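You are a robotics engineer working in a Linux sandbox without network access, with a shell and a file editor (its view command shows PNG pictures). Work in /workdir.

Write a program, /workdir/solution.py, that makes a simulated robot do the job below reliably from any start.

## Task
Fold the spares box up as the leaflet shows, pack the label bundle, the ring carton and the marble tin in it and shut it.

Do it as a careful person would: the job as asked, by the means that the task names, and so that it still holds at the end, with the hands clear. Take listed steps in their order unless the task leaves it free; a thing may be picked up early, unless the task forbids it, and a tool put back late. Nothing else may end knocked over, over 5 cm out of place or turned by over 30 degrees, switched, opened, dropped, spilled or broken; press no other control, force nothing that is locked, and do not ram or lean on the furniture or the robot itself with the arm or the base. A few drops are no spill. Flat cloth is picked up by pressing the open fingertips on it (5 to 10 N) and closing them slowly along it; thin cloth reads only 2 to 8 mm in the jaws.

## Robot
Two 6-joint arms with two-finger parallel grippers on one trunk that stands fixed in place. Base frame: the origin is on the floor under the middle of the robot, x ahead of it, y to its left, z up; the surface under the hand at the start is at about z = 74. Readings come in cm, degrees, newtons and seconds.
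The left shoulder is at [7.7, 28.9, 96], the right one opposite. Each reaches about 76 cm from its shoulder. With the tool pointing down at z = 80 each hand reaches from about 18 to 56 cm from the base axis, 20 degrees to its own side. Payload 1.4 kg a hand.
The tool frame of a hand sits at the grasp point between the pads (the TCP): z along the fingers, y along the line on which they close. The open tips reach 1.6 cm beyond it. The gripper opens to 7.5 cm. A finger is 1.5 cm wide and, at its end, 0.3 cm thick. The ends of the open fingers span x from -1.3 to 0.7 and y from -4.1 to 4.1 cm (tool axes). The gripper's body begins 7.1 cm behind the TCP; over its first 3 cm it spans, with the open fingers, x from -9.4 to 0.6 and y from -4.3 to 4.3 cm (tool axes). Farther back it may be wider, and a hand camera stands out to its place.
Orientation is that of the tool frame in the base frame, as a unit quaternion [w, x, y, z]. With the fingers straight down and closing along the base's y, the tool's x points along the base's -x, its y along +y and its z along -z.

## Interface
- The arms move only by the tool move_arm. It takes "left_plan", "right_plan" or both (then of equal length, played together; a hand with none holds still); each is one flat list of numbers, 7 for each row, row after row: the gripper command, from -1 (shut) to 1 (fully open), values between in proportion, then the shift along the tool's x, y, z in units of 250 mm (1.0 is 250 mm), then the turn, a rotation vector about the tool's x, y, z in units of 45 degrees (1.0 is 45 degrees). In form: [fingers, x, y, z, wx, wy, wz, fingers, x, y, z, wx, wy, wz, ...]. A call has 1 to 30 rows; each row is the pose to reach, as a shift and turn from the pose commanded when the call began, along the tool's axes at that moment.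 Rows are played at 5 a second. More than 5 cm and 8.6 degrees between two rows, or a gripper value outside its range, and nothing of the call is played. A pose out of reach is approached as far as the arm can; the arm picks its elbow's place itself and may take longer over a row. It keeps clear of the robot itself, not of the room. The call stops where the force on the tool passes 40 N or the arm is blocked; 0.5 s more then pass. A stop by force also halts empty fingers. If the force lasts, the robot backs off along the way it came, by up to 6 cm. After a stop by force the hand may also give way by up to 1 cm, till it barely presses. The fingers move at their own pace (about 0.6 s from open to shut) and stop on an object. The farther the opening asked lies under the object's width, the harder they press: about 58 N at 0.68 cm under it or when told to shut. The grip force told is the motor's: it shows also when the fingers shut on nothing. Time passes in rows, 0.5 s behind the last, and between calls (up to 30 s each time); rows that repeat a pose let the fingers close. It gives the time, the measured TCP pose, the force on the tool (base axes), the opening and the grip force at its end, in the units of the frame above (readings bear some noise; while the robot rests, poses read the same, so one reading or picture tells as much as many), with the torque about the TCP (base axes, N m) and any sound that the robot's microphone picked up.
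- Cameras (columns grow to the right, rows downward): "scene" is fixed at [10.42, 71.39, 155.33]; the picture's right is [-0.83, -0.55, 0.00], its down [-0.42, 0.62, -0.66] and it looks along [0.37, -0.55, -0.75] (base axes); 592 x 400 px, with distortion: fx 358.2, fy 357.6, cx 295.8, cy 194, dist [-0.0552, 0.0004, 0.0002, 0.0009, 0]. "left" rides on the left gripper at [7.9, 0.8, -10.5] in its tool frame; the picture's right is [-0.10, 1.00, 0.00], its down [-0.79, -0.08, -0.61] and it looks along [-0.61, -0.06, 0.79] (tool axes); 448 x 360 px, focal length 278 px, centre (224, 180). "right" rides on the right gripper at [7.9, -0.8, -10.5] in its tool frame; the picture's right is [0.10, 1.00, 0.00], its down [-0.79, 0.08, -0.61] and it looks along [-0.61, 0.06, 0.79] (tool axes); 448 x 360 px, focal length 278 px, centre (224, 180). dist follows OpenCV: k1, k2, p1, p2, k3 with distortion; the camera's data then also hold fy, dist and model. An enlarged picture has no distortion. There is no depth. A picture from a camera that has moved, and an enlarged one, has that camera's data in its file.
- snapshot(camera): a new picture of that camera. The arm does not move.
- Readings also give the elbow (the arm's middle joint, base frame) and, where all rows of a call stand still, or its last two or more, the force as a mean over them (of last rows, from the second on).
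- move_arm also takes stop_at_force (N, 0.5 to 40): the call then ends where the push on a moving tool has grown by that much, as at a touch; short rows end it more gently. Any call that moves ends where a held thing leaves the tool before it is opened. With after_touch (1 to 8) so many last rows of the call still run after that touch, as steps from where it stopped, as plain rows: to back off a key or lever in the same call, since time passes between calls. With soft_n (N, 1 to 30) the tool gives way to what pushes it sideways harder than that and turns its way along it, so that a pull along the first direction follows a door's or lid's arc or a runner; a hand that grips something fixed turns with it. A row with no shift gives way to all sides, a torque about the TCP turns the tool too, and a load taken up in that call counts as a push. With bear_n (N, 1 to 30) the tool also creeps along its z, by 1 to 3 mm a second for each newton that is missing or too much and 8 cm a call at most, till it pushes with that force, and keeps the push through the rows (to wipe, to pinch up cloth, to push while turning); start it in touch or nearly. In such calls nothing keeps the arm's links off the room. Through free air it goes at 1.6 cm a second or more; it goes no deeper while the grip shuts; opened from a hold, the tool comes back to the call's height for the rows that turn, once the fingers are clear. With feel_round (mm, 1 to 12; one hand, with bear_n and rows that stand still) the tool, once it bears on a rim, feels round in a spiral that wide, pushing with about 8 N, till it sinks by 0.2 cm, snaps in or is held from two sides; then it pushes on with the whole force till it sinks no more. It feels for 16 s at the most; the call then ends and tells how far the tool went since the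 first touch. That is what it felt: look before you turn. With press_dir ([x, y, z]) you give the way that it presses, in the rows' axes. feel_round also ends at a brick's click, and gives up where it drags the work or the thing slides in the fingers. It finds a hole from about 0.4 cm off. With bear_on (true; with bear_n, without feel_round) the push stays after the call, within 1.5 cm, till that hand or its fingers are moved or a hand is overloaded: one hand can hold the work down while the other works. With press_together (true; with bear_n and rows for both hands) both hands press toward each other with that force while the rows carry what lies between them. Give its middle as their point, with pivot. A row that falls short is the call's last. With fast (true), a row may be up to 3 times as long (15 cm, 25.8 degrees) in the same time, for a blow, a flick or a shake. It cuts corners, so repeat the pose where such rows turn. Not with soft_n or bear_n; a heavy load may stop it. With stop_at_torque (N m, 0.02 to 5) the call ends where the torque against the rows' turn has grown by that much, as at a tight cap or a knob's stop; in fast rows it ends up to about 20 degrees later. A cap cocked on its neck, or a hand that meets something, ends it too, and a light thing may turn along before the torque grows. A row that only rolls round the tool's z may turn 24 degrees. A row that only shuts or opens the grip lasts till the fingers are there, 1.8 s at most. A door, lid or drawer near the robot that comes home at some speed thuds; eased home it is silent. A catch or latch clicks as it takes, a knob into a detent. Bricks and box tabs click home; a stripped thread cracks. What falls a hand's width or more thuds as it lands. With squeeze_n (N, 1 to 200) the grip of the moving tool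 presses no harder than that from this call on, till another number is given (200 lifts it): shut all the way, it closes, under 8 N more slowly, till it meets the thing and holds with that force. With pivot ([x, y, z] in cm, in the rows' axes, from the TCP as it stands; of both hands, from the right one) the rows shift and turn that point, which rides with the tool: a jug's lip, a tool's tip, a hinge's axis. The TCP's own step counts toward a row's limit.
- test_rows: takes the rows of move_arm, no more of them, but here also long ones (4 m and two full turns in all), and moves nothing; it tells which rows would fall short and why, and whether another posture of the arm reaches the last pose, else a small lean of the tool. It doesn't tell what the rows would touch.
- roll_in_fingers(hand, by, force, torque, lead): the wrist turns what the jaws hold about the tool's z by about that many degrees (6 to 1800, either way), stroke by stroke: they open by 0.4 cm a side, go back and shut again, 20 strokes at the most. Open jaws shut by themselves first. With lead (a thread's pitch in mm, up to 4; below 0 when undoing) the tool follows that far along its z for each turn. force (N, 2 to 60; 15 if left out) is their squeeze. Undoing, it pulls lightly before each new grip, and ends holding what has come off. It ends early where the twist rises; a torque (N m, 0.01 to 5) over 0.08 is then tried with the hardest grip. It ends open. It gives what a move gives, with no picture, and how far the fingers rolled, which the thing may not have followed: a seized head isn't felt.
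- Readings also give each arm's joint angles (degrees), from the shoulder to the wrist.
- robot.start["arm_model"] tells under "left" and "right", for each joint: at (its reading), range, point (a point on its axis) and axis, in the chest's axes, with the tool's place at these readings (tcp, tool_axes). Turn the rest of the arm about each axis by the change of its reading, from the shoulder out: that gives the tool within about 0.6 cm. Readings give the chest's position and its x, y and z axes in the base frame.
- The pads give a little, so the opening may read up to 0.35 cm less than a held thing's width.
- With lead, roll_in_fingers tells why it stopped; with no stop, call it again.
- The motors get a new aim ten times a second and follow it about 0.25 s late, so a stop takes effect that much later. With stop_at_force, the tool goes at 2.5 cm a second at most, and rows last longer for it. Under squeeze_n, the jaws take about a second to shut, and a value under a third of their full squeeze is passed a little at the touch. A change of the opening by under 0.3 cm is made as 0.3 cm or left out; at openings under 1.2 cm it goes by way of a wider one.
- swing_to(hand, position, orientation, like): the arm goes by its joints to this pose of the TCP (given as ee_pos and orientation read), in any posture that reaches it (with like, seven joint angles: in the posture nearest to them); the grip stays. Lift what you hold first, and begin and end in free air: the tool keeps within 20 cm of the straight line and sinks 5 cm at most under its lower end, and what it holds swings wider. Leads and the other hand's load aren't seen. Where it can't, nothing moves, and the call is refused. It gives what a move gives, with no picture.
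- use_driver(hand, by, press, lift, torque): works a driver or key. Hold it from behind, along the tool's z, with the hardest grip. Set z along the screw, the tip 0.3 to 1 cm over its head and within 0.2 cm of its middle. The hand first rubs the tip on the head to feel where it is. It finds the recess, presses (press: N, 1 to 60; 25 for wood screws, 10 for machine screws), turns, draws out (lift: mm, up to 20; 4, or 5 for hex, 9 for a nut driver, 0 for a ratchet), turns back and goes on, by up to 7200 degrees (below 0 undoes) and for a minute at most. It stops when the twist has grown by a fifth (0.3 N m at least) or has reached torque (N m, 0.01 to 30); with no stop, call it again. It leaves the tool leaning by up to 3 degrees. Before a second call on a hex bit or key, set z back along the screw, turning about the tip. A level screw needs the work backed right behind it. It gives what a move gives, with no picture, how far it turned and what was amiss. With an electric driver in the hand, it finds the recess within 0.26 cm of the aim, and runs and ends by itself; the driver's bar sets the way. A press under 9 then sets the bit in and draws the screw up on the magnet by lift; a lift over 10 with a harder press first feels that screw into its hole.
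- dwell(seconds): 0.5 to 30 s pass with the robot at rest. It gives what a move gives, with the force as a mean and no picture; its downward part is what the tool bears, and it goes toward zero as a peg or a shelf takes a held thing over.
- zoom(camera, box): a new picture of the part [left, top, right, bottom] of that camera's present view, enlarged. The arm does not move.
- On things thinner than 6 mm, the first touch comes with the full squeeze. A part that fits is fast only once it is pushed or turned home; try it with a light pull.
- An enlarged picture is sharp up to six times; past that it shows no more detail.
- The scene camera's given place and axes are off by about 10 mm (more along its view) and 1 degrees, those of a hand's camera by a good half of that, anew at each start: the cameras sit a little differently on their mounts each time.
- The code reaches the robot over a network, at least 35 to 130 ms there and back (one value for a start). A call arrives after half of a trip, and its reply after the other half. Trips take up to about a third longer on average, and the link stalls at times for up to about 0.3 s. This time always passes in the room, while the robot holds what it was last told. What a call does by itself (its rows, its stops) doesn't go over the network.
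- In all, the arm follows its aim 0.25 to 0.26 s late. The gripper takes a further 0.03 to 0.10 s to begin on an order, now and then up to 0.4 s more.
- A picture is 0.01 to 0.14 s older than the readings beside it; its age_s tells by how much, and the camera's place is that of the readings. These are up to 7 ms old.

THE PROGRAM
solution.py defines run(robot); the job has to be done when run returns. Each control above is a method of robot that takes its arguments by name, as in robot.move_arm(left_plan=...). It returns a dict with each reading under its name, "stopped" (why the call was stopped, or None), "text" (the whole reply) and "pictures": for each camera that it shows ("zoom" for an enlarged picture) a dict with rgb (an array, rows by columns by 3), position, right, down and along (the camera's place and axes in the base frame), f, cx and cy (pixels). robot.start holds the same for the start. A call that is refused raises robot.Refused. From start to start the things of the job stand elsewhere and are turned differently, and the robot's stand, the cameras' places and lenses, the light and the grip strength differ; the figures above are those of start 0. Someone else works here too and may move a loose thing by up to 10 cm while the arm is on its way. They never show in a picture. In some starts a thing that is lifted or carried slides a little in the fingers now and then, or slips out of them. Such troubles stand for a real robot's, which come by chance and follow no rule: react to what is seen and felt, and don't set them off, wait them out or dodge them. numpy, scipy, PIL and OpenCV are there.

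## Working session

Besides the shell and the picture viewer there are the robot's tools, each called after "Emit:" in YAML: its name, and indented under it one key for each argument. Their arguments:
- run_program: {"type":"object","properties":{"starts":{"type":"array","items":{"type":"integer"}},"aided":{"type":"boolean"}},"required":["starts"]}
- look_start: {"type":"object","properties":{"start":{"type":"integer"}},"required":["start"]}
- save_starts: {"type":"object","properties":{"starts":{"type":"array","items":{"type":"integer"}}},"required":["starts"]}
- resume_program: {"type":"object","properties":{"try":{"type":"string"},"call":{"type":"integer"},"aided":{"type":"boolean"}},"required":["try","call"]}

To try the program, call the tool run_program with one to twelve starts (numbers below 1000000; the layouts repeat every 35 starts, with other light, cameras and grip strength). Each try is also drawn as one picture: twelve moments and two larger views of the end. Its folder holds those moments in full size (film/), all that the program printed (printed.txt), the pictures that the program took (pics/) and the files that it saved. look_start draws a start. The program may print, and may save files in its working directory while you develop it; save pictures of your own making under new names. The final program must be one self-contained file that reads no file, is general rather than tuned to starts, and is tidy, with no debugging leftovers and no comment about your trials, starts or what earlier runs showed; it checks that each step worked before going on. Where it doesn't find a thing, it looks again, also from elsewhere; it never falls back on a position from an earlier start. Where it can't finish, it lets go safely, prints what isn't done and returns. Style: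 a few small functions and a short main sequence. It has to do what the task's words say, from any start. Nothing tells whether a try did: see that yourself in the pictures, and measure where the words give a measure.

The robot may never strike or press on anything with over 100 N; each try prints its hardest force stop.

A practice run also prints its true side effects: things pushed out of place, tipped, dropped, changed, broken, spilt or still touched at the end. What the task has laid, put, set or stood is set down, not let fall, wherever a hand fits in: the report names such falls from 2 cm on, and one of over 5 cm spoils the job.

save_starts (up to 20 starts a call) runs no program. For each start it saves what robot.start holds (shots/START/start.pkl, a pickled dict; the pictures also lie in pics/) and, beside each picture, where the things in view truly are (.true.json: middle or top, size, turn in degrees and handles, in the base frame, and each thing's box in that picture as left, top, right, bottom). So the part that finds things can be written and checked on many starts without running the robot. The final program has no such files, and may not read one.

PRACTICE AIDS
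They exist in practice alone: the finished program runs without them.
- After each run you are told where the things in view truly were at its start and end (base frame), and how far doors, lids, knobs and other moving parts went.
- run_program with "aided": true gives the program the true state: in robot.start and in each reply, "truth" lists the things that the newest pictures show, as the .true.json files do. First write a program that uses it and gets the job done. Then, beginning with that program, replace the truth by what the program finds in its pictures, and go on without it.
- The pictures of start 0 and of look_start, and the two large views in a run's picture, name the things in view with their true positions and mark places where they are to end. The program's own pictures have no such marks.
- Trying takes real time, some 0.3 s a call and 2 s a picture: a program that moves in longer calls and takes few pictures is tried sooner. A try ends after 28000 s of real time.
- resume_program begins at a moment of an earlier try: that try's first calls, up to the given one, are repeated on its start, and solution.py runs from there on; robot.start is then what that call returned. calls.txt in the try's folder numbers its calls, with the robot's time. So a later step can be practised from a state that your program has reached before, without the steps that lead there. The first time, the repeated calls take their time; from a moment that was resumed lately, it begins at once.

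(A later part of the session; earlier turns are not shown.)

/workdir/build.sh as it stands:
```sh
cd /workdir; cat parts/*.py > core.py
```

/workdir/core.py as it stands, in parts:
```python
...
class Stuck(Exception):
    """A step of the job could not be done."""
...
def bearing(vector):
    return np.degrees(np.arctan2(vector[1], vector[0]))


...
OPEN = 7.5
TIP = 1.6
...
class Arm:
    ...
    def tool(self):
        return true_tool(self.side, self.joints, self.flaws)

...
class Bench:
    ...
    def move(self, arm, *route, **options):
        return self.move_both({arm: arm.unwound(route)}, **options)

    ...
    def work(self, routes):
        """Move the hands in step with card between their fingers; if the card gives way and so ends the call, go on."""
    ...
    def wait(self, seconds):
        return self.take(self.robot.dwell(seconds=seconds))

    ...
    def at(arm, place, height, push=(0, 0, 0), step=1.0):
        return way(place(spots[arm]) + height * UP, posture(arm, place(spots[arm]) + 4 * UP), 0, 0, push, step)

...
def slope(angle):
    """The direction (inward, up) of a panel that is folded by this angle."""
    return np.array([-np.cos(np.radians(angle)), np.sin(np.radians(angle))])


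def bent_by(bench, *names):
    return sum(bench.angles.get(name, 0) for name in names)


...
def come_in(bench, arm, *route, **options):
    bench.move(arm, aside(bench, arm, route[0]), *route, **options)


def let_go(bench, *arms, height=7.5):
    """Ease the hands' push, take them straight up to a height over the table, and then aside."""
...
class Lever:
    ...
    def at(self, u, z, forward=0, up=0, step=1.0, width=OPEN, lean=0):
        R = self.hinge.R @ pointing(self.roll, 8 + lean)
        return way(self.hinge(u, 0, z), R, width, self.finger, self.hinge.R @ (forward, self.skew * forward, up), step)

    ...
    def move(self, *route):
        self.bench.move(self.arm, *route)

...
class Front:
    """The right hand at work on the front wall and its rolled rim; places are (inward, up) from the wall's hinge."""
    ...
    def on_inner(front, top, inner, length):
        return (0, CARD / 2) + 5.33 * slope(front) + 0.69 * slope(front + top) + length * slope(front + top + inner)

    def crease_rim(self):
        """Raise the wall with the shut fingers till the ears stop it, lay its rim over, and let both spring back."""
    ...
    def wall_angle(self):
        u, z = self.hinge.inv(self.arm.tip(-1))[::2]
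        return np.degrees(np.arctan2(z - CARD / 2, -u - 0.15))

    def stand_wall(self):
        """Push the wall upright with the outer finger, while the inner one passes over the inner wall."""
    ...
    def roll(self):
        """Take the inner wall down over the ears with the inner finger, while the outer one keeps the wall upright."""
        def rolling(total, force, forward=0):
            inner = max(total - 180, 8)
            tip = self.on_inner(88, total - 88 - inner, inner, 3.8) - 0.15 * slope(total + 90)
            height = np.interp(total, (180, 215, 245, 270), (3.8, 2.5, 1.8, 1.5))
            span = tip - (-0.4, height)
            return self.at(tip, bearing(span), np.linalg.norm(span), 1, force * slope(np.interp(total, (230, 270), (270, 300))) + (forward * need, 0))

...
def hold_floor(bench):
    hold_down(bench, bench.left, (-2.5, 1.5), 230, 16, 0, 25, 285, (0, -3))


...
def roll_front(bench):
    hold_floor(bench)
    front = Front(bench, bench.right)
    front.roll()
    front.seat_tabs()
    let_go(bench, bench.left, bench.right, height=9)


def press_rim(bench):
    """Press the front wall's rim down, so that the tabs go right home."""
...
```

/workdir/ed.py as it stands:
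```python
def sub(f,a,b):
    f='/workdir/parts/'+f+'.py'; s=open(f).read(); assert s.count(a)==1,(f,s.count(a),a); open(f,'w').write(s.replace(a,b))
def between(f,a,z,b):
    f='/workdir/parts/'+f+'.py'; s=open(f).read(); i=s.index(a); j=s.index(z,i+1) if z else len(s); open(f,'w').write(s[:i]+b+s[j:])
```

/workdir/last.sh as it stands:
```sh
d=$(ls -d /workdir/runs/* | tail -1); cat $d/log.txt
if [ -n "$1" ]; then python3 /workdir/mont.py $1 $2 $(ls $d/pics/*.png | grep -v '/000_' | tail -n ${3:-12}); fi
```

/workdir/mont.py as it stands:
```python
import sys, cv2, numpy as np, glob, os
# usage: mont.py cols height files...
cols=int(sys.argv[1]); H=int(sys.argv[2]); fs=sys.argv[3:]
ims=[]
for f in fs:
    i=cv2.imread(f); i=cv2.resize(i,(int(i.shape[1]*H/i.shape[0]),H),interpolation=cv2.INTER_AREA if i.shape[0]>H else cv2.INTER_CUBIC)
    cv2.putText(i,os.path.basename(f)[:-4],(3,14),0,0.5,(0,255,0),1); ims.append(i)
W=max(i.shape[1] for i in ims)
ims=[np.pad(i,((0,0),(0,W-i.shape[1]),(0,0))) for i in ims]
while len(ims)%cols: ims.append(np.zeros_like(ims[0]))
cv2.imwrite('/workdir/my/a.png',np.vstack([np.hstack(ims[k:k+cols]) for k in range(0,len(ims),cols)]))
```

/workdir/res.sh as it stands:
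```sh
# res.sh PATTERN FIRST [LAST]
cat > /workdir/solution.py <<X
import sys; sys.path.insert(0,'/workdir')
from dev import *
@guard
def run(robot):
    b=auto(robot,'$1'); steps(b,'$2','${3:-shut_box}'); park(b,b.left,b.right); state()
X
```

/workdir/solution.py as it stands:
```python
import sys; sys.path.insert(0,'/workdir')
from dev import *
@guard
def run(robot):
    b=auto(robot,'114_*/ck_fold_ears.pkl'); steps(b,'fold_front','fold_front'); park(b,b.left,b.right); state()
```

```bash
cd /workdir; ./last.sh | cut -c1-150 | head -80
```

```text
loaded 114_start1/ck_fold_ears.pkl 0.66
196 come_in l -3.1,1.7,0.1 e-0.6,0.2,-0.2 F-1,5,23 w0.0 [39.4,15.2 2] 
197 come_in r -2.3,-15.7,3.7 e-0.3,-0.1,-0.2 F-1,-0,2 w5.0 
198 meet_edge r -2.5,-16.7,0.1 e-0.5,-0.2,-0.4 F-1,0,8 w7.5 
199 meet_edge r -2.4,-15.1,0.4 e-0.4,1.1,0.2 F-3,-6,4 w7.5 
200 meet_edge r -2.6,-14.8,0.3 e-0.6,0.3,0.4 F-1,-13,6 w7.5 
201 pry r -2.5,-13.9,3.9 e-0.5,0.4,0.4 F0,-12,0 w7.5 iw=12 wt=13 fw=6
202 arch r -2.5,-12.8,4.8 e-0.5,0.9,0.7 F-4,-13,6 w7.5 iw=15 wt=37 fw=-0
203 arch r -2.5,-10.7,6.2 e-0.5,2.6,1.7 F-2,-7,10 w7.5 wt=62
204 arch r -2.3,-16.8,3.3 e-0.3,0.0,-0.3 F4,3,-1 w7.5 iw=0 wt=38
205 let_go l -2.7,13.4,9.4 e-0.2,-0.2,-0.2 F3,-0,-1 w0.0 r -2.5,-16.9,9.3 e-0.2,-0.2,-0.1 F-0,-0,-2 w7.5 
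208 survey m673 37.8,15.2,2.3 inner=0(+2) e--=80(+2) top=38(-26) s-=81(+3) front=-0(+8) s+=84(+0) e++=92(-7) e+-=86(+2) e-+=92(-3)
210 come_in l -3.2,1.7,0.1 e-0.7,0.2,-0.2 F0,5,22 w0.0 
211 come_in r -2.0,-17.8,0.7 e-0.0,0.1,0.1 F-4,-2,2 w0.0 
212 crease_ri r -2.4,-8.5,8.6 e-0.4,1.1,0.8 F0,-1,-2 w0.0 fw=5 wt=41
213 crease_ri r -2.9,-4.3,5.9 e-0.9,-0.0,-1.5 F-3,-2,2 w0.0 
214 crease_ri r -3.3,-6.3,0.7 e-1.3,-2.2,-3.4 F2,-0,2 w0.0 lfe=77 ls=83
wait 
216 crease_ri r -2.1,-17.1,5.9 e-0.1,-0.2,-0.4 F3,1,-2 w0.0 
217 let_go l -2.7,13.6,9.3 e-0.2,0.0,-0.2 F3,0,-1 w0.0 r -2.3,-17.2,9.7 e-0.2,-0.1,-0.3 F-0,1,-3 w0.0 [39.4,15.1 2] 
220 survey m789 37.8,15.1,2.3 inner=-0(-2) top=41(+12) front=5(-6)
222 come_in l -3.2,1.9,0.1 e-0.7,0.4,-0.2 F-2,6,22 w0.0 
223 come_in r -2.1,-17.8,0.7 e-0.1,0.1,0.1 F-2,-0,2 w0.0 
224 crease_ri r -2.2,-8.5,8.7 e-0.2,1.1,0.9 F-0,-0,-2 w0.0 fw=7
225 crease_ri r -2.9,-4.4,5.8 e-0.9,-0.1,-1.6 F-3,-3,1 w0.0 
226 crease_ri r -3.3,-6.2,0.6 e-1.3,-2.1,-3.4 F1,1,1 w0.0 lfe=75 ls=85
wait 
228 crease_ri r -2.1,-17.0,6.0 e-0.1,-0.0,-0.3 F3,2,-2 w0.0 [39.4,15.1 1] 
229 let_go l -2.6,13.5,9.4 e-0.2,-0.1,-0.1 F3,0,-1 w0.0 r -2.1,-17.0,9.6 e-0.1,-0.1,-0.3 F0,1,-3 w0.0 
232 survey m889 37.8,15.1,2.3 inner=0(-4) top=42(+7) front=7(-2)
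234 come_in l -3.3,1.7,0.1 e-0.8,0.2,-0.2 F-1,5,22 w0.0 
235 come_in r -2.0,-17.9,0.7 e-0.0,-0.0,0.1 F-2,-1,2 w0.0 
236 crease_ri r -2.3,-8.3,8.8 e-0.3,1.2,0.9 F1,-0,-2 w0.0 [39.4,15.0 1] fw=8 wt=42
237 crease_ri r -2.9,-4.4,5.9 e-0.9,-0.1,-1.5 F-3,-3,0 w0.0 
238 crease_ri r -3.3,-6.3,0.7 e-1.3,-2.3,-3.4 F2,1,2 w0.0 lfe=74
wait 
240 crease_ri r -1.8,-17.0,6.1 e0.2,-0.1,-0.2 F2,1,-3 w0.0 
241 let_go l -2.7,13.7,9.4 e-0.2,0.1,-0.1 F3,0,-0 w0.0 r -2.1,-17.0,9.9 e-0.3,-0.0,-0.1 F0,0,-3 w0.0 [39.5,15.0 1] 
244 survey m930 37.9,14.9,2.3 inner=0(+4) top=42(+2) front=8(-2)
246 come_in l -3.2,1.9,0.1 e-0.7,0.4,-0.2 F-2,4,22 w0.0 
247 come_in r -2.1,-17.9,0.7 e-0.1,0.0,0.1 F-2,-1,3 w0.0 
248 crease_ri r -2.3,-8.4,8.7 e-0.3,1.1,0.8 F-0,-0,-2 w0.0 ls=84
249 crease_ri r -2.8,-4.4,5.9 e-0.8,-0.0,-1.5 F-3,-2,1 w0.0 
250 crease_ri r -3.4,-6.3,0.6 e-1.4,-2.3,-3.4 F0,0,3 w0.0 lfe=72
wait wt=41
252 crease_ri r -2.0,-16.9,6.2 e-0.0,0.0,-0.2 F2,1,-2 w0.0 [39.5,14.9 1] 
253 let_go l -2.7,13.7,9.5 e-0.3,0.1,-0.0 F3,1,-1 w0.0 r -2.2,-17.0,9.7 e-0.2,-0.1,-0.3 F0,1,-2 w0.0 
256 survey m887 37.9,14.9,2.3 inner=0(+8) top=41(-1) front=8(-2)
run:5 steps:156 fold_front:1559 achieve:1497 Stuck("couldn't crease the front wall's rim")
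```

```bash
cd /workdir; python3 - <<'E'
from ed import *
between('5_fold','    def crease_rim(self):','    def wall_angle(self):','''    def crease_rim(self):
        """Raise the wall with the shut fingers till the ears stop it, lay its rim over, and let both spring back."""
        def raising(front, force=4.0, radius=5.5, step=0.6):
            return self.at(radius * slope(front), 50, 0, 0, force * (slope(front + 90) - np.interp(front, (25, 55), (1, 0)) * slope(front)), step)

        def laying(top, force=6.0, step=0.8):
            return self.at(self.on_inner(91, top, 0, 3.3), 50, 0, 0, force * slope(top + 170), step)

        start = np.clip(bent_by(self.bench, "top", "inner") + 10, 25, 50)
        come_in(self.bench, self.arm, self.at((-14, 8), 50, 0, step=2.5), self.at((-13, 0.6), 50, 0, step=1.5), self.at((-10, 0.6), 50, 0))
        self.move(*[self.at((u, 0.6), 50, 0, push=(force, 0)) for u, force in ((-7.5, 2), (-5.8, 5), (-5.8, 5))])
        self.move(*map(raising, (12, 20, 30, 40, 50)))
        self.move(*map(raising, (60, 70, 80, 88)), laying(start, 3.5))
        self.move(*map(laying, (*np.linspace(start, 110, 6), 110, 110)))
        self.bench.wait(1)
        self.move(*[laying(top, 0, 1.2) for top in (85, 60, 30, 0)], *[raising(front, 0, 8.2, 1.2) for front in (70, 50)], raising(35, 0, 11, 2))

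''')
E
sh build.sh
```

```text
(no output)
```

Emit:
resume_program:
  try: "114_start1"
  call: 194
  aided: true

```text
start 1: the program ran to its end; ended at 767 s after 141 calls; force stops 0; side effects: none; picture: runs/119_start1/film.png
truly, at the start (base frame, cm): spares box middle [31.5, 5.2, 74.1], turned 32.0 degrees; label bundle middle [40.5, -20.3, 74.9], turned 73.0 degrees; spares box inside top [31.4, 5.3, 74.3], turned 32.0 degrees; ring carton middle [61.9, -9.5, 75.0], turned 106.0 degrees; marble tin middle [31.5, -22.4, 75.0], turned 92.0 degrees; spindle gear middle [33.9, -33.5, 77.5], turned -90.0 degrees; spares box inner wall middle [40.4, -8.7, 74.1], turned to -0.0 degrees (shut 90.0, open 0.0); spares box left front ear middle [26.4, -10.5, 74.1], turned to -0.0 degrees (shut 90.0, open 0.0); spares box back wall middle [25.9, 14.1, 74.1], turned to -0.0 degrees (shut 90.0, open 0.0); spares box wall top middle [38.8, -6.3, 74.1], turned to -0.0 degrees (shut 90.0, open 0.0); spindle gear middle [42.4, -33.5, 77.5], turned -90.0 degrees; spares box left side middle [20.7, -1.7, 74.1], turned to 0.0 degrees (shut 90.0, open 0.0); spares box front wall middle [37.2, -3.7, 74.1], turned to -0.0 degrees (shut 90.0, open 0.0); spares box lid middle [20.5, 22.6, 74.1], turned to -0.0 degrees (shut 90.0, open 0.0); spares box right side middle [42.4, 12.1, 74.1], turned to 0.0 degrees (shut 90.0, open 0.0); spares box right back ear middle [36.7, 20.9, 74.1], turned to 0.0 degrees (shut 90.0, open 0.0)
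truly, at the end (base frame, cm): spares box middle [39.7, 12.9, 74.2], turned 1.0 degrees; label bundle middle [40.5, -20.3, 74.9], turned 73.0 degrees; spares box inside top [39.7, 13.1, 74.3], turned 1.0 degrees; ring carton middle [56.3, -11.7, 75.0], turned 104.0 degrees; marble tin middle [31.5, -22.4, 75.0], turned 92.0 degrees; spares box inner wall middle [39.9, 4.2, 80.0], turned to 67.8 degrees (shut 90.0, open 0.0); spares box wall top middle [40.0, 1.8, 78.7], turned to 37.0 degrees (shut 90.0, open 0.0); spares box front wall middle [39.9, 3.4, 76.3], turned to 51.9 degrees (shut 90.0, open 0.0); spares box left front ear middle [32.4, 4.9, 77.1], turned to 83.2 degrees (shut 90.0, open 0.0); spares box lid middle [39.3, 33.6, 74.2], turned to -0.0 degrees (shut 90.0, open 0.0); spares box right front ear middle [47.4, 5.3, 77.1], turned to 85.5 degrees (shut 90.0, open 0.0); spares box back wall middle [39.5, 23.5, 74.2], turned to 0.0 degrees (shut 90.0, open 0.0); spares box left back ear middle [32.1, 20.3, 77.1], turned to 91.5 degrees (shut 90.0, open 0.0); spares box right back ear middle [47.1, 20.6, 77.1], turned to 91.8 degrees (shut 90.0, open 0.0); spares box left lid wing middle [27.6, 33.6, 74.2], turned to 0.1 degrees (shut 90.0, open 0.0); spares box lid flap middle [39.1, 43.2, 74.2], turned to 0.0 degrees (shut 90.0, open 0.0)
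truly, parts that move: spares box inner wall turns from 90 (shut) to 0 (open) degrees: -0 at the start, -0 to 122.6 on the way, 67.8 at the end; spares box left front ear turns from 90 (shut) to 0 (open) degrees: -0 at the start, -0 to 100.4 on the way, 83.2 at the end; spares box back wall turns from 90 (shut) to 0 (open) degrees: -0 at the start, -0 to -0 on the way, 0 at the end; spares box wall top turns from 90 (shut) to 0 (open) degrees: -0 at the start, -0 to 97.4 on the way, 37 at the end; spares box left side turns from 90 (shut) to 0 (open) degrees: 0 at the start, 0 to 90.3 on the way, 84.7 at the end; spares box front wall turns from 90 (shut) to 0 (open) degrees: -0 at the start, -0 to 91.7 on the way, 51.9 at the end; spares box lid turns from 90 (shut) to 0 (open) degrees: -0 at the start, -0 to -0 on the way, -0 at the end; spares box right side turns from 90 (shut) to 0 (open) degrees: 0 at the start, 0 to 90.5 on the way, 84 at the end
```

```bash
cd /workdir; ./last.sh | cut -c1-150 | sed -n '7,70p'
```

```text
201 pry r -2.5,-13.9,3.9 e-0.5,0.4,0.3 F0,-12,0 w7.5 iw=13 wt=13 fw=6
202 arch r -2.5,-13.7,4.2 e-0.5,0.0,0.1 F-2,-14,4 w7.5 iw=15 wt=16
203 arch r -2.5,-12.3,5.1 e-0.5,1.0,0.7 F-4,-12,7 w7.5 iw=20 wt=38 fw=-0
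204 arch r -2.5,-7.5,6.8 e-0.5,5.4,1.9 F-5,-5,2 w7.5 iw=19 fw=3 wt=90
205 arch r -2.2,-16.9,3.2 e-0.2,-0.2,-0.3 F4,2,-1 w7.5 iw=6 wt=36 fw=-0
206 let_go l -2.6,13.6,9.4 e-0.2,0.0,-0.1 F3,1,-1 w0.0 r -2.5,-17.2,9.1 e-0.3,-0.3,-0.3 F1,-0,-2 w7.5 
209 survey m675 37.8,14.9,2.3 inner=6(-6) e--=80(+5) top=36(+8) s-=81(+2) front=-0(+2) s+=84(+0) e++=92(-8) e+-=86(+4) e-+=92(-6)
211 come_in l -3.3,1.8,0.1 e-0.8,0.3,-0.2 F-1,5,22 w0.0 
212 come_in r -2.0,-17.9,0.7 e-0.0,0.0,0.1 F-2,-2,3 w0.0 
213 crease_ri r -2.2,-13.3,0.9 e-0.2,0.4,0.3 F-3,-5,2 w0.0 iw=7 wt=54 fw=5
214 crease_ri r -2.1,-11.5,4.3 e-0.1,-0.1,0.1 F0,-5,-2 w0.0 fw=41
215 crease_ri r -2.3,-4.9,7.4 e-0.3,-0.2,-0.6 F1,-2,-2 w0.0 iw=8 wt=55 fw=87 lfe=96 rfe=92
216 crease_ri r -1.8,-4.1,3.8 e0.2,-0.0,-0.2 F-0,0,7 w0.0 iw=20 wt=97 fw=90 lfe=92 ls=90 rfe=93 rs=90
wait lfe=90 rfe=91
218 crease_ri r -1.9,-16.9,6.1 e0.1,0.0,-0.3 F2,0,-2 w0.0 ls=85 wt=54 iw=8 fw=50 lfe=83 rs=84 rfe=86
219 let_go l -2.7,13.6,9.5 e-0.2,-0.0,-0.1 F3,1,-1 w0.0 r -2.1,-16.9,9.7 e-0.2,-0.1,-0.3 F0,2,-3 w0.0 
222 survey m735 37.8,14.9,2.3 inner=8(-2) top=54(+2) front=50(+0)
224 come_in l -3.1,1.7,0.1 e-0.6,0.2,-0.2 F-1,6,23 w0.0 
225 come_in r -2.0,-8.4,4.3 e-0.0,0.5,0.7 F-3,-3,3 w7.5 [39.4,15.1 2] wt=83 iw=12 fw=66 lfe=86 ls=83
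226 stand_wal r -2.0,-5.2,7.9 e-0.0,0.6,0.6 F-2,-6,1 w7.5 iw=8 wt=52 fw=89 ls=82 lfe=96 rfe=94
227 stand_wal r -2.1,-5.5,7.5 e-0.1,0.7,0.8 F-0,-3,3 w6.1 fw=92 lfe=100 rfe=103 rs=83
228 roll r -2.1,-5.7,5.1 e-0.1,0.3,-0.0 F-3,-2,3 w5.2 wt=68 iw=14 fw=87 lfe=93 ls=84 rfe=93 rs=84
229 roll r -2.1,-5.9,3.9 e-0.1,0.0,-0.7 F-2,-1,4 w4.9 wt=88 iw=17 fw=84 lfe=89 ls=89 rfe=89 rs=89
230 roll r -2.1,-5.9,4.9 e-0.1,0.1,-0.3 F3,2,-1 w5.3 wt=79 iw=12 fw=82 ls=86 rs=86
231 roll r -2.3,-6.1,3.2 e-0.3,-0.1,-0.6 F-2,-2,8 w5.0 wt=89 iw=26 fw=85 ls=90 rs=90
232 roll r -2.4,-6.3,1.8 e-0.4,-0.0,-1.1 F-1,-2,5 w4.2 iw=40 fw=88 wt=97
233 roll r -2.2,-6.3,1.9 e-0.2,0.4,-0.4 F-3,-3,5 w3.2 iw=48
234 roll r -2.2,-6.8,1.7 e-0.2,0.6,0.0 F-3,-3,5 w2.1 iw=64 wt=96
235 seat_tabs r -2.1,-6.4,0.1 e-0.1,0.4,-0.1 F-5,-4,2 w2.8 iw=62
236 seat_tabs r -1.8,-7.4,0.3 e0.2,0.1,-0.3 F4,4,-2 w0.9 [39.4,15.0 1] fw=90 iw=110 wt=70 ls=88 rs=88
237 seat_tabs r -1.9,-7.4,0.3 e0.1,0.1,-0.3 F4,4,-4 w0.9 
238 seat_tabs r -2.0,-7.8,0.7 e0.0,0.1,-0.1 F3,4,-2 w7.5 wt=70
239 seat_tabs r -2.1,-8.0,10.7 e-0.1,-0.1,-0.3 F0,-0,-1 w7.5 iw=109
240 let_go l -2.6,13.4,9.4 e-0.2,-0.2,-0.2 F3,0,-1 w0.0 r -2.5,-17.1,10.5 e-0.1,-0.1,-0.2 F1,2,-0 w7.5 [39.5,15.0 1] 
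243 survey m637 37.9,15.1,2.3 inner=109(-15) top=70(-14) front=90(+1)
245 come_in l -3.2,1.8,0.1 e-0.7,0.3,-0.2 F-3,5,23 w0.0 
246 come_in r -2.2,-9.1,3.5 e-0.2,-0.2,-0.1 F-3,-2,1 w7.5 
247 stand_wal r -2.3,-5.4,8.4 e-0.3,0.4,1.1 F-3,-7,4 w7.5 [39.5,14.9 1] rfe=90
248 stand_wal r -2.3,-5.7,7.9 e-0.3,0.6,1.2 F-1,-6,5 w6.1 [39.5,15.0 1] wt=62 iw=64 lfe=90
249 roll r -2.2,-5.4,6.8 e-0.2,0.6,1.7 F-4,-6,9 w5.4 
250 roll r -2.2,-5.4,6.3 e-0.2,0.6,1.7 F-4,-3,12 w5.0 
251 roll r -2.2,-5.4,7.1 e-0.2,0.6,1.8 F2,-2,8 w5.3 [39.5,14.9 1] 
252 roll r -2.2,-5.5,5.9 e-0.2,0.5,2.1 F-4,-5,16 w4.7 
253 roll r -2.2,-5.7,5.7 e-0.2,0.6,2.7 F-5,-4,19 w4.2 
254 roll r -2.2,-6.1,5.4 e-0.2,0.6,3.2 F-4,-4,19 w3.2 wt=63
255 roll r -2.1,-6.8,5.3 e-0.1,0.6,3.6 F-5,-4,18 w1.7 
256 seat_tabs r -2.1,-6.1,5.2 e-0.1,0.7,5.0 F-5,-5,22 w3.0 wt=64 lfe=92 ls=87 rfe=94 rs=87
257 seat_tabs r -1.3,-6.2,2.9 e0.7,1.4,2.3 F-0,1,2 w0.0 iw=82 wt=78 fw=88 lfe=90 ls=88 rfe=90 rs=88
258 seat_tabs r -1.4,-6.1,1.7 e0.6,1.4,1.1 F-1,1,5 w0.0 iw=86
259 seat_tabs r -1.2,-2.9,2.8 e0.8,5.0,2.0 F3,11,1 w7.4 [39.6,14.3 2] iw=79
260 seat_tabs r -2.0,-8.1,10.9 e0.0,-0.2,-0.1 F0,1,-2 w7.5 [39.6,13.7 1] iw=62 ls=86 wt=53 lfe=84 fw=52 rfe=85 rs=86
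261 let_go l -2.4,13.5,9.3 e-0.1,-0.1,-0.3 F3,1,-1 w0.0 r -2.6,-17.3,10.9 e-0.3,-0.3,0.0 F3,3,-1 w7.5 
264 survey m753 38.1,13.6,2.3 inner=62(-4) top=53(+1) front=52(+3)
266 come_in l -3.1,2.0,0.1 e-0.6,0.5,-0.2 F-1,5,23 w0.0 
267 come_in r -2.2,-9.0,3.7 e-0.2,-0.1,0.1 F-4,-2,2 w7.5 fw=55 lfe=88 rfe=89
268 stand_wal r -2.2,-5.3,7.8 e-0.2,0.5,0.5 F-2,-5,2 w7.5 wt=50 iw=59 fw=90 ls=85 lfe=92 rfe=93 rs=85
269 stand_wal r -2.2,-5.6,7.3 e-0.2,0.6,0.6 F-1,-4,3 w6.1 fw=91 lfe=95 rfe=94
270 roll r -2.3,-6.4,4.4 e-0.3,-0.4,-0.8 F-3,-4,2 w5.2 fw=73 lfe=87 rfe=88
271 roll r -2.3,-6.3,3.4 e-0.3,-0.4,-1.1 F-2,-2,3 w5.0 iw=71 fw=79 lfe=89 ls=88 rs=89
272 roll r -2.7,-6.4,4.1 e-0.7,-0.3,-1.1 F3,1,-2 w5.3 iw=63 wt=52 fw=71
273 roll r -2.7,-6.4,3.5 e-0.7,-0.4,-0.3 F-3,-4,9 w4.7 iw=77 wt=45 fw=76 ls=90 rfe=90 rs=90
274 roll r -2.7,-6.4,3.4 e-0.7,-0.1,0.5 F-4,-5,12 w4.3 iw=92 wt=33 fw=78 lfe=90
275 roll r -2.7,-6.4,3.2 e-0.7,0.3,1.0 F-3,-3,11 w3.5 iw=123 wt=6 fw=84
STUCK stopped in row 3 (right hand): the held thing left the tool; the commanded pose is now the measured one []
```

```bash
cd /workdir; python3 - <<'E'
from ed import *
between('5_fold','        def rolling(total, force, forward=0):','def hold_floor(bench):','''        def rolling(total):
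            inner, strain = max(total - 180, 8), np.clip((total - rest) / 33, 0, 1)
            tip = self.on_inner(88, total - 88 - inner, inner, 3.8) - 0.15 * slope(total + 90)
            span = tip - (-0.4, np.interp(total, (180, 215, 245, 270), (3.8, 2.5, 1.8, 1.5)))
            push = strain * np.interp(total, (180, 190, 215, 260), (5.5, 8, 8, 3)) * slope(np.interp(total, (230, 270), (270, 300)))
            return self.at(tip, bearing(span), np.linalg.norm(span), 1, push + (0.85 * (1 - strain) * need, 0))

        need, rest = self.stand_wall(), 88 + bent_by(self.bench, "top", "inner")
        for stage in ((150, 160, 170), (180, 184), (174, 165), (180, 190, 197), (205, 215), (225, 235), (247, 260)):
            self.bench.work({self.arm: list(map(rolling, (*stage, stage[-1])))})
            if self.arm.width > self.arm.goal.width + 0.8 or self.arm.tip()[2] > self.arm.goal.tool(0, 0, TIP)[2] + 1.8:
                raise Stuck("the inner wall has caught on something")

    def seat_tabs(self):
        """Squeeze the two walls together at their feet, which brings the tabs over their slots, and rock them in."""
        self.bench.work({self.arm: [self.at((1.1, 0.2), 0, 2.9, push=(0, -3))] * 3})
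        for lean, squeeze in ((0, 200), (-4, 30), (-4, 14)):
            self.move(*[self.at((0.35, 0.6), lean, 0)] * 6, squeeze_n=squeeze)
        self.move(*[self.at((0.35, 0.8), 0, 2)] * 3, *[self.at((0, 0.8), 0, OPEN)] * 4, squeeze_n=200)
        self.bench.work({self.arm: [self.at((0, 11), 0, OPEN)]})


''')
between('5_fold','def roll_front(bench):','def press_rim','''def roll_front(bench):
    front = Front(bench, bench.right)
    if bent_by(bench, "front") < 78:
        hold_floor(bench)
        front.roll()
    else:
        press_rim(bench)
        if bench.clicks >= 2:
            return
        come_in(bench, bench.right, front.at((1.1, 8), 0, 5, step=2), front.at((1.1, 1), 0, 5))
    front.seat_tabs()
    let_go(bench, bench.left, bench.right, height=9)


''')
E
sh build.sh; sh res.sh '114_*/ck_fold_ears.pkl' fold_front
```

```text
(no output)
```

Emit:
resume_program:
  try: "114_start1"
  call: 194
  aided: true

```text
start 1: the program ran to its end; ended at 1078 s after 262 calls; force stops 0; side effects: none; picture: runs/120_start1/film.png
truly, at the start (base frame, cm): spares box middle [31.5, 5.2, 74.1], turned 32.0 degrees; label bundle middle [40.5, -20.3, 74.9], turned 73.0 degrees; spares box inside top [31.4, 5.3, 74.3], turned 32.0 degrees; ring carton middle [61.9, -9.5, 75.0], turned 106.0 degrees; marble tin middle [31.5, -22.4, 75.0], turned 92.0 degrees; spindle gear middle [33.9, -33.5, 77.5], turned -90.0 degrees; spares box inner wall middle [40.4, -8.7, 74.1], turned to -0.0 degrees (shut 90.0, open 0.0); spares box left front ear middle [26.4, -10.5, 74.1], turned to -0.0 degrees (shut 90.0, open 0.0); spares box back wall middle [25.9, 14.1, 74.1], turned to -0.0 degrees (shut 90.0, open 0.0); spares box wall top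 middle [38.8, -6.3, 74.1], turned to -0.0 degrees (shut 90.0, open 0.0); spindle gear middle [42.4, -33.5, 77.5], turned -90.0 degrees; spares box left side middle [20.7, -1.7, 74.1], turned to 0.0 degrees (shut 90.0, open 0.0); spares box front wall middle [37.2, -3.7, 74.1], turned to -0.0 degrees (shut 90.0, open 0.0); spares box lid middle [20.5, 22.6, 74.1], turned to -0.0 degrees (shut 90.0, open 0.0); spares box right side middle [42.4, 12.1, 74.1], turned to 0.0 degrees (shut 90.0, open 0.0); spares box right back ear middle [36.7, 20.9, 74.1], turned to 0.0 degrees (shut 90.0, open 0.0)
truly, at the end (base frame, cm): spindle gear middle [33.9, -33.5, 77.5], turned -90.0 degrees; spindle gear middle [42.4, -33.5, 77.5], turned -90.0 degrees; idler gear middle [35.4, -42.5, 75.4], turned -90.0 degrees; big gear middle [24.4, -41.5, 77.0], turned -90.0 degrees; crank middle [49.4, -43.4, 77.8], turned -90.0 degrees; filling nozzle middle [35.9, 58.0, 76.5], turned -90.0 degrees; filling nozzle middle [28.4, 58.0, 76.5], turned -90.0 degrees; crank rest middle [49.4, -43.5, 75.4], turned -90.0 degrees; filling nozzle middle [43.4, 58.0, 76.5], turned -90.0 degrees; star knob middle [52.4, 58.0, 76.3], turned -90.0 degrees; spares box back wall middle [39.3, 11.2, 76.8], turned to 87.8 degrees (shut 90.0, open 0.0); spares box wall top middle [39.3, -4.4, 79.5], turned to 88.2 degrees (shut 90.0, open 0.0); spares box inner wall middle [39.3, -4.0, 76.9], turned to 91.1 degrees (shut 90.0, open 0.0); star knob middle [52.4, 65.5, 76.3], turned -90.0 degrees; leaflet middle [65.5, 23.1, 87.3], turned -91.0 degrees; gear guard middle [25.4, -66.0, 75.2], turned -90.0 degrees
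truly, parts that move: spares box inner wall turns from 90 (shut) to 0 (open) degrees: -0 at the start, -0 to 110.1 on the way, 91.1 at the end; spares box left front ear turns from 90 (shut) to 0 (open) degrees: -0 at the start, -0 to 100.3 on the way, 89.6 at the end; spares box back wall turns from 90 (shut) to 0 (open) degrees: -0 at the start, -0 to 90.5 on the way, 87.8 at the end; spares box wall top turns from 90 (shut) to 0 (open) degrees: -0 at the start, -0 to 97.9 on the way, 88.2 at the end; spares box left side turns from 90 (shut) to 0 (open) degrees: 0 at the start, 0 to 90.2 on the way, 89.7 at the end; spares box front wall turns from 90 (shut) to 0 (open) degrees: -0 at the start, -0 to 91.6 on the way, 89.5 at the end; spares box lid turns from 90 (shut) to 0 (open) degrees: -0 at the start, -0.4 to 94.8 on the way, 94.7 at the end; spares box right side turns from 90 (shut) to 0 (open) degrees: 0 at the start, 0 to 90.3 on the way, 89.7 at the end
```

```bash
cd /workdir; ./last.sh | cut -c1-150 | sed -n '7,150p'
```

```text
201 pry r -2.5,-13.9,3.9 e-0.5,0.4,0.4 F0,-12,0 w7.5 iw=13 wt=14 fw=6
202 arch r -2.5,-12.8,4.8 e-0.5,0.8,0.6 F-2,-12,6 w7.5 iw=15 wt=36 fw=-0
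203 arch r -2.5,-11.8,5.6 e-0.5,1.5,1.0 F-3,-10,8 w7.5 wt=49
204 arch r -2.5,-7.4,6.9 e-0.5,5.4,2.0 F-4,-4,2 w7.5 iw=12 fw=4 wt=96
205 arch r -2.2,-16.9,3.2 e-0.2,-0.1,-0.3 F4,2,-1 w7.5 iw=0 wt=42 fw=-0
206 let_go l -2.6,13.6,9.4 e-0.2,0.0,-0.2 F2,1,-1 w0.0 r -2.5,-17.1,9.2 e-0.3,-0.2,-0.2 F1,-0,-2 w7.5 
209 survey m730 37.8,15.2,2.3 inner=0(-0) e--=80(+2) top=42(-4) s-=81(+3) front=0(+5) s+=84(+0) e++=92(-8) e+-=86(+2) e-+=92(-2)
211 come_in l -3.3,1.8,0.1 e-0.8,0.3,-0.2 F-2,5,23 w0.0 
212 come_in r -2.0,-17.9,0.7 e-0.0,0.0,0.1 F-1,-1,2 w0.0 
213 crease_ri r -2.3,-13.5,0.8 e-0.3,0.2,0.2 F-3,-7,2 w0.0 iw=1 wt=58 fw=4
214 crease_ri r -2.1,-11.5,4.4 e-0.1,-0.1,0.2 F-0,-5,-3 w0.0 fw=43
215 crease_ri r -2.3,-5.0,7.3 e-0.3,-0.2,-0.8 F-0,-2,-1 w0.0 iw=2 wt=60 fw=88 lfe=98 rfe=94
216 crease_ri r -1.9,-4.2,3.8 e0.1,-0.1,-0.3 F-0,-0,8 w0.0 iw=19 wt=98 fw=90 lfe=91 ls=90 rfe=92 rs=90
wait iw=20 wt=97 lfe=90 rfe=91
218 crease_ri r -2.0,-16.9,6.1 e0.0,0.1,-0.2 F2,1,-1 w0.0 ls=85 wt=54 iw=7 fw=49 lfe=83 rs=84 rfe=86
219 let_go l -2.7,13.6,9.5 e-0.2,0.0,-0.1 F3,0,-1 w0.0 r -2.2,-16.9,9.8 e-0.2,-0.0,-0.2 F0,0,-2 w0.0 
222 survey m806 37.8,15.0,2.3 inner=7(-2) top=54(+2) front=49(+1)
224 come_in l -3.2,1.8,0.1 e-0.7,0.3,-0.2 F-0,5,21 w0.0 [39.4,15.1 2] 
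225 come_in r -2.1,-9.0,3.6 e-0.1,-0.1,-0.0 F-3,-2,2 w7.5 fw=43 lfe=81
226 stand_wal r -2.1,-5.2,7.8 e-0.1,0.5,0.5 F-1,-4,1 w7.5 wt=52 fw=90 ls=82 lfe=96 rfe=94
227 stand_wal r -2.2,-5.6,7.4 e-0.2,0.7,0.7 F-0,-4,3 w6.1 fw=92 lfe=100 rfe=104
228 roll r -2.1,-5.7,5.0 e-0.1,0.3,-0.1 F-3,-4,4 w5.2 wt=70 iw=12 fw=87 lfe=93 ls=85 rfe=93
229 roll r -2.1,-6.0,3.8 e-0.1,-0.0,-0.8 F-2,-1,4 w4.9 wt=90 iw=16 fw=85 lfe=89 ls=89 rfe=90 rs=89
230 roll r -2.4,-5.9,4.8 e-0.4,0.1,-0.5 F4,2,1 w5.5 wt=79 iw=11 fw=82 ls=86 rfe=89 rs=86
231 roll r -2.5,-6.0,3.1 e-0.5,0.0,-0.7 F-3,-2,7 w4.7 wt=90 iw=27 fw=86 ls=90 rfe=90 rs=90
232 roll r -2.5,-6.3,1.7 e-0.5,-0.1,-1.2 F-2,-1,6 w4.2 iw=41 fw=88 wt=97
233 roll r -2.4,-6.4,1.7 e-0.4,0.3,-0.6 F-4,-1,5 w3.2 iw=49
234 roll r -2.4,-6.9,1.5 e-0.4,0.5,-0.1 F-3,-4,4 w2.1 iw=65 wt=96
235 seat_tabs r -2.3,-6.4,0.1 e-0.3,0.4,-0.1 F-4,-4,4 w2.9 iw=62
236 seat_tabs r -1.9,-7.5,0.4 e0.1,0.0,-0.2 F4,6,-1 w0.8 [39.4,15.0 2] fw=90 iw=110 wt=70 ls=88 rs=88
237 seat_tabs r -2.3,-7.4,0.2 e-0.3,0.1,-0.4 F-5,-6,-1 w0.9 [39.5,15.0 2] iw=109 wt=72
238 seat_tabs r -2.2,-7.5,0.2 e-0.2,0.1,-0.4 F-4,-6,0 w0.9 
239 seat_tabs r -2.4,-7.8,0.5 e-0.4,0.1,-0.3 F3,4,-1 w7.5 iw=103 wt=76
240 seat_tabs r -2.1,-7.9,10.8 e-0.1,0.0,-0.2 F-0,0,-1 w7.5 
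241 let_go l -2.6,13.8,9.3 e-0.1,0.2,-0.2 F3,1,-1 w0.0 r -2.8,-17.2,10.6 e-0.3,-0.3,-0.1 F3,2,-0 w7.5 
244 survey m623 38.0,14.8,2.3 inner=102(-10) top=76(+6) front=90(+0)
246 come_in l -0.1,-7.4,6.3 e-0.1,0.0,-0.2 F0,0,2 w5.0 
SOUND heard: click, click
247 press_rim l -0.6,-7.1,4.7 e-0.6,0.3,-1.0 F2,-1,29 w5.0 wt=90 iw=90 lfe=90 rs=89
248 let_go l 0.2,14.1,10.0 e-0.0,0.1,0.0 F4,-1,-1 w5.0 
  pic lfe=90
251 survey m702 38.0,15.2,2.3 inner=90(+2) top=90(-8) front=90(-0)
253 come_in l 0.0,-7.4,6.4 e0.0,0.0,-0.1 F-0,0,1 w5.0 
254 press_rim l -0.6,-7.1,4.8 e-0.6,0.3,-0.9 F3,-1,29 w5.0 
255 let_go l 0.4,13.9,9.9 e0.1,-0.1,-0.1 F4,0,-0 w5.0 [39.4,15.0 2] 
258 survey m662 38.0,15.0,2.3
CK fold_front 258
259 slide l -0.6,23.9,0.1 e-0.6,-0.1,0.1 F-1,-1,8 w0.0 r -0.7,-0.4,0.2 e-0.7,-0.4,0.2 F-1,-3,8 w0.0 
260 slide l -0.4,11.0,0.1 e-0.1,-1.1,0.0 F-2,3,6 w0.0 r -1.1,-13.0,0.0 e0.2,-1.1,-0.1 F4,6,5 w0.0 [39.2,4.9 0] 
261 slide l -0.2,10.9,8.2 e0.2,-0.1,0.1 F1,0,-2 w0.0 r -1.0,-13.1,8.0 e0.1,-0.2,-0.0 F0,0,-1 w0.0 
262 let_go l -0.1,22.8,9.2 e-0.2,-0.0,-0.2 F0,0,-3 w0.0 r 0.2,-17.4,9.3 e-0.1,-0.4,-0.1 F4,2,-1 w0.0 
265 survey m579 37.9,4.8,1.0
266 come_in r 3.4,-7.5,2.4 e-0.6,0.1,-0.4 F-1,0,1 w4.0 
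268 come_in l -11.6,22.5,-0.0 e-0.7,0.5,-0.3 F-0,-1,17 w0.0 
269 grip r 3.7,-7.6,2.4 e-0.3,-0.1,-0.4 F-6,-2,-0 w0.9 
270 loosen_wi r 1.6,-7.8,7.4 e-0.4,-0.2,-0.4 F-4,-2,-1 w0.9 [38.2,4.7 0 T21] llw=21
271 let_go l -7.3,22.4,11.8 e0.3,0.1,-0.2 F-2,0,-0 w0.0 [38.1,4.7 0 T21] llw=20
272 loosen_wi r 4.0,-7.5,2.5 e0.0,0.0,-0.3 F-5,-3,-1 w0.9 [39.6,5.0 0 T1] llw=18
273 release r 3.8,-7.6,2.5 e-0.3,-0.1,0.0 F-0,-0,-0 w3.4 [39.3,4.8 0] 
274 let_go r 3.4,-17.3,9.2 e-0.2,-0.3,-0.2 F4,2,0 w3.4 
277 survey m727 37.9,4.8,1.0 w-=18(+1)
278 fold_lid_ l -11.4,23.1,13.1 e-0.2,0.1,-0.1 F2,1,1 w3.0 
280 come_in r -0.2,19.1,-0.2 e-1.2,-0.4,-0.4 F2,-4,17 w0.0 [39.4,5.0 0] 
281 come_in l -12.0,23.0,2.3 e-0.6,-0.0,-0.2 F-0,0,2 w7.5 
282 fold l -8.2,23.0,3.7 e0.3,0.0,0.0 F-2,1,-5 w3.0 [39.4,5.1 0] llw=85
283 fold l -6.7,23.0,3.6 e0.1,0.0,0.1 F-2,1,1 w3.0 llw=110
284 fold l -5.3,23.0,2.6 e0.3,0.0,0.1 F-2,1,4 w2.7 llw=143
285 fold l -4.9,23.1,1.1 e0.6,0.1,0.0 F2,1,5 w2.1 llw=172
286 fold l -4.9,23.1,1.1 e0.6,0.1,0.1 F4,-0,2 w2.1 
wait 
288 fold l -7.8,23.1,3.8 e0.3,0.1,0.0 F0,1,-2 w2.9 llw=101
289 let_go l -7.2,23.2,10.8 e-0.0,0.2,-0.2 F-3,0,-0 w2.9 r -0.2,-16.2,10.9 e0.0,-0.1,-0.1 F2,1,-1 w0.0 [39.3,5.1 0] llw=98
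292 survey m728 38.1,5.0,1.0 w-=98(+2)
293 slide l -0.6,24.0,0.1 e-0.6,0.0,0.1 F-1,0,7 w0.0 r -0.6,-0.3,-0.0 e-0.6,-0.3,-0.0 F4,3,10 w0.0 
294 slide l -0.9,21.9,0.2 e-0.3,-0.1,0.1 F4,3,6 w0.0 r -1.2,-2.7,0.0 e-0.2,-0.7,0.1 F2,6,5 w0.0 [38.8,3.4 0] 
295 slide l -0.6,22.0,8.2 e0.3,0.1,0.1 F0,-0,-2 w0.0 r -0.8,-2.5,8.1 e0.4,0.2,0.0 F1,-0,-1 w0.0 
296 let_go l -0.2,24.2,9.2 e-0.2,0.1,-0.2 F1,0,-2 w0.0 r 0.2,-17.5,9.3 e0.1,-0.5,-0.1 F3,2,-0 w0.0 
299 survey m665 37.4,3.6,0.0
300 come_in r -2.4,-7.7,2.6 e-0.4,-0.1,-0.2 F0,-0,1 w4.0 
301 come_in l 11.1,22.0,-0.2 e-0.8,-0.0,-0.5 F-2,-0,18 w0.0 
302 grip r -2.1,-7.7,2.7 e-0.1,-0.2,-0.1 F-1,-0,2 w0.9 iw=91
303 loosen_wi r 0.4,-7.2,6.8 e0.5,0.4,-0.2 F4,4,0 w0.9 [40.1,4.0 1 T21] rlw=21 ld=2
304 let_go l 6.2,22.9,11.9 e-0.4,0.3,-0.1 F4,-1,1 w0.0 [40.2,3.9 -1 T21] rlw=18
305 loosen_wi r -2.2,-7.7,2.8 e-0.2,-0.1,0.0 F2,2,-2 w0.9 [38.9,3.4 -1] ld=-0
306 release r -2.1,-7.6,2.8 e0.1,0.1,0.0 F2,1,-1 w3.4 wt=88
307 let_go r -2.2,-17.2,9.5 e-0.1,-0.0,-0.1 F2,2,-1 w3.4 
310 survey m721 37.9,3.6,0.0 w+=17(+2)
311 fold_lid_ l 11.1,19.9,12.9 e-0.1,0.2,-0.3 F-7,1,-1 w3.0 
313 come_in r -4.5,16.5,-0.2 e-0.5,-1.0,-0.5 F-4,-2,21 w0.0 
314 come_in l 11.1,19.8,2.3 e-0.2,0.1,-0.3 F-0,0,2 w7.5 
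315 fold l 8.3,19.7,3.5 e-0.2,-0.0,-0.2 F1,-0,-2 w3.0 rlw=86
316 fold l 7.0,19.7,3.5 e0.2,-0.0,-0.0 F-1,1,2 w3.0 rlw=107
317 fold l 5.1,19.8,2.2 e-0.7,0.1,-0.6 F-2,1,3 w3.0 rlw=151
318 fold l 5.0,19.8,1.1 e-0.5,0.1,-0.1 F1,1,5 w2.0 rlw=172
319 fold l 5.1,19.7,1.1 e-0.4,0.0,0.1 F2,1,3 w2.0 
320 fold l 5.1,19.8,1.1 e-0.4,0.1,0.1 F3,1,3 w2.0 
wait 
322 fold l 7.9,19.8,3.5 e-0.2,0.1,-0.2 F6,-0,-1 w2.9 rlw=102
323 let_go l 5.8,20.0,10.8 e0.0,0.2,-0.2 F4,1,0 w2.9 r -4.5,-17.0,10.9 e-0.2,-0.1,-0.1 F1,2,0 w0.0 rlw=100
326 survey m565 38.0,3.1,0.0 w+=100(-1)
327 fold_lid_ l -3.2,29.5,13.0 e-0.2,0.0,-0.2 F-2,-1,-1 w3.0 
329 come_in r -3.7,19.2,-0.2 e-0.7,-0.3,-0.5 F-2,-8,19 w0.0 [39.0,3.8 -1] 
330 come_in l -3.3,28.8,3.7 e-0.3,-0.1,-0.1 F0,0,1 w5.0 
331 meet_edge l -3.2,29.7,0.4 e-0.2,-0.1,-0.1 F1,-2,6 w7.5 
332 meet_edge l -3.1,29.2,0.5 e-0.1,-0.0,0.1 F2,8,5 w7.5 
333 meet_edge l -3.1,29.1,0.4 e-0.1,-0.1,0.3 F-1,8,10 w7.5 
334 pry l -3.2,28.9,1.4 e-0.2,0.0,-0.3 F-1,12,-4 w7.5 lf=10
335 pry l -3.2,28.7,2.2 e-0.2,0.2,-0.3 F-1,11,-2 w7.5 lf=22
336 pry l -3.2,27.9,3.5 e-0.2,-0.0,0.2 F-0,10,1 w7.5 lf=42
337 withdraw l -3.0,30.7,2.2 e0.0,0.0,-0.1 F-3,-2,1 w7.5 lf=17
338 fold l -3.2,27.6,3.6 e-0.2,-0.2,-0.1 F1,4,-3 w3.2 lf=81
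339 fold l -3.2,27.1,3.6 e-0.2,0.1,-0.1 F-1,4,-2 w2.9 lf=92
340 fold l -3.1,26.8,3.7 e-0.1,-0.2,-0.1 F-0,4,-3 w2.9 lf=97
wait lf=99
342 fold l -3.1,28.0,2.8 e-0.1,-0.0,-0.0 F1,1,2 w6.5 lf=56
343 let_go l -3.3,28.2,11.0 e-0.2,0.1,0.0 F0,-0,-2 w6.5 r -3.2,-16.5,10.6 e0.0,-0.2,-0.4 F3,0,-1 w0.0 [39.0,3.7 -1] lf=53
346 survey m485 37.8,3.8,0.0 flap=53(-2)
347 raise_lid l -0.3,33.6,6.9 e-0.3,0.0,-0.2 F-4,-3,1 w3.2 
348 come_in r 2.2,-1.6,-0.1 e-0.8,-0.6,-0.3 F-0,-3,20 w0.0 
349 raise_lid l -0.3,29.3,1.9 e-0.3,-0.0,0.0 F1,-0,1 w3.2 
350 grip l -0.1,29.2,2.0 e-0.1,-0.1,0.1 F2,2,-0 w0.2 lf=50
351 raise_lid l 0.2,27.7,8.9 e0.2,0.3,-0.3 F1,-1,2 w0.2 [39.1,4.0 -2] lf=52 ld=3 bw=17
352 raise_lid l 0.1,29.1,14.1 e0.1,-0.1,0.0 F1,-0,-1 w3.5 bw=10
354 raise_lid l -0.0,7.7,14.7 e-0.0,-0.5,0.3 F-3,2,-0 w0.0 ld=9 bw=86
356 raise_lid l -0.2,33.0,17.1 e-0.2,-0.0,0.1 F4,2,1 w0.0 bw=32
357 let_go r 2.7,-16.5,9.5 e0.2,-0.2,-0.0 F3,0,-1 w0.0 ld=0
360 survey m578 38.1,4.1,-1.0 back=32(-5) lid=0(+6)
CK fold_lid 360
361 place_in_ r -3.1,-2.2,10.6 e-0.1,-0.2,-0.4 F-5,-4,-1 w7.5 
  find label None true 40.5,-20.3,74.9,73.0,0.0
364 look_for r -9.1,-17.1,21.7 e0.6,0.1,-0.3 F3,1,1 w7.5 
  find label None true 40.5,-20.3,74.9,73.0,0.0
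366 look_for r 6.3,-14.9,19.9 e0.1,0.1,-0.1 F-5,-2,-1 w7.5 
  find label None true 40.5,-20.3,74.9,73.0,0.0
368 look_for r 3.4,-2.7,12.8 e-0.5,-0.7,-5.2 F-4,-3,-1 w7.5 
  find label None true 40.5,-20.3,74.9,73.0,0.0
370 look_for r 0.2,-26.1,20.0 e-0.2,-0.0,0.0 F4,0,2 w7.5 
  find label 39.5,-20.3,76.3 true 40.5,-20.3,74.9,73.0,0.0
372 look_clos r 0.8,-27.2,10.3 e-0.4,-0.2,-0.3 F-1,1,1 w7.5 
  find label 39.3,-20.6,73.0 true 40.5,-20.3,74.9,73.0,0.0
374 pick r 0.8,-25.1,-0.1 e-0.9,-0.4,-0.1 F-2,-2,9 w6.3 
375 pick r 0.9,-25.0,-0.1 e-0.8,-0.4,-0.1 F-5,-2,2 w6.3 
376 grip r 1.9,-24.5,0.2 e0.2,0.1,0.2 F-4,-1,2 w3.7 
377 put r -0.3,4.1,7.2 e-0.3,-0.1,-0.3 F-3,-5,-1 w3.7 
```

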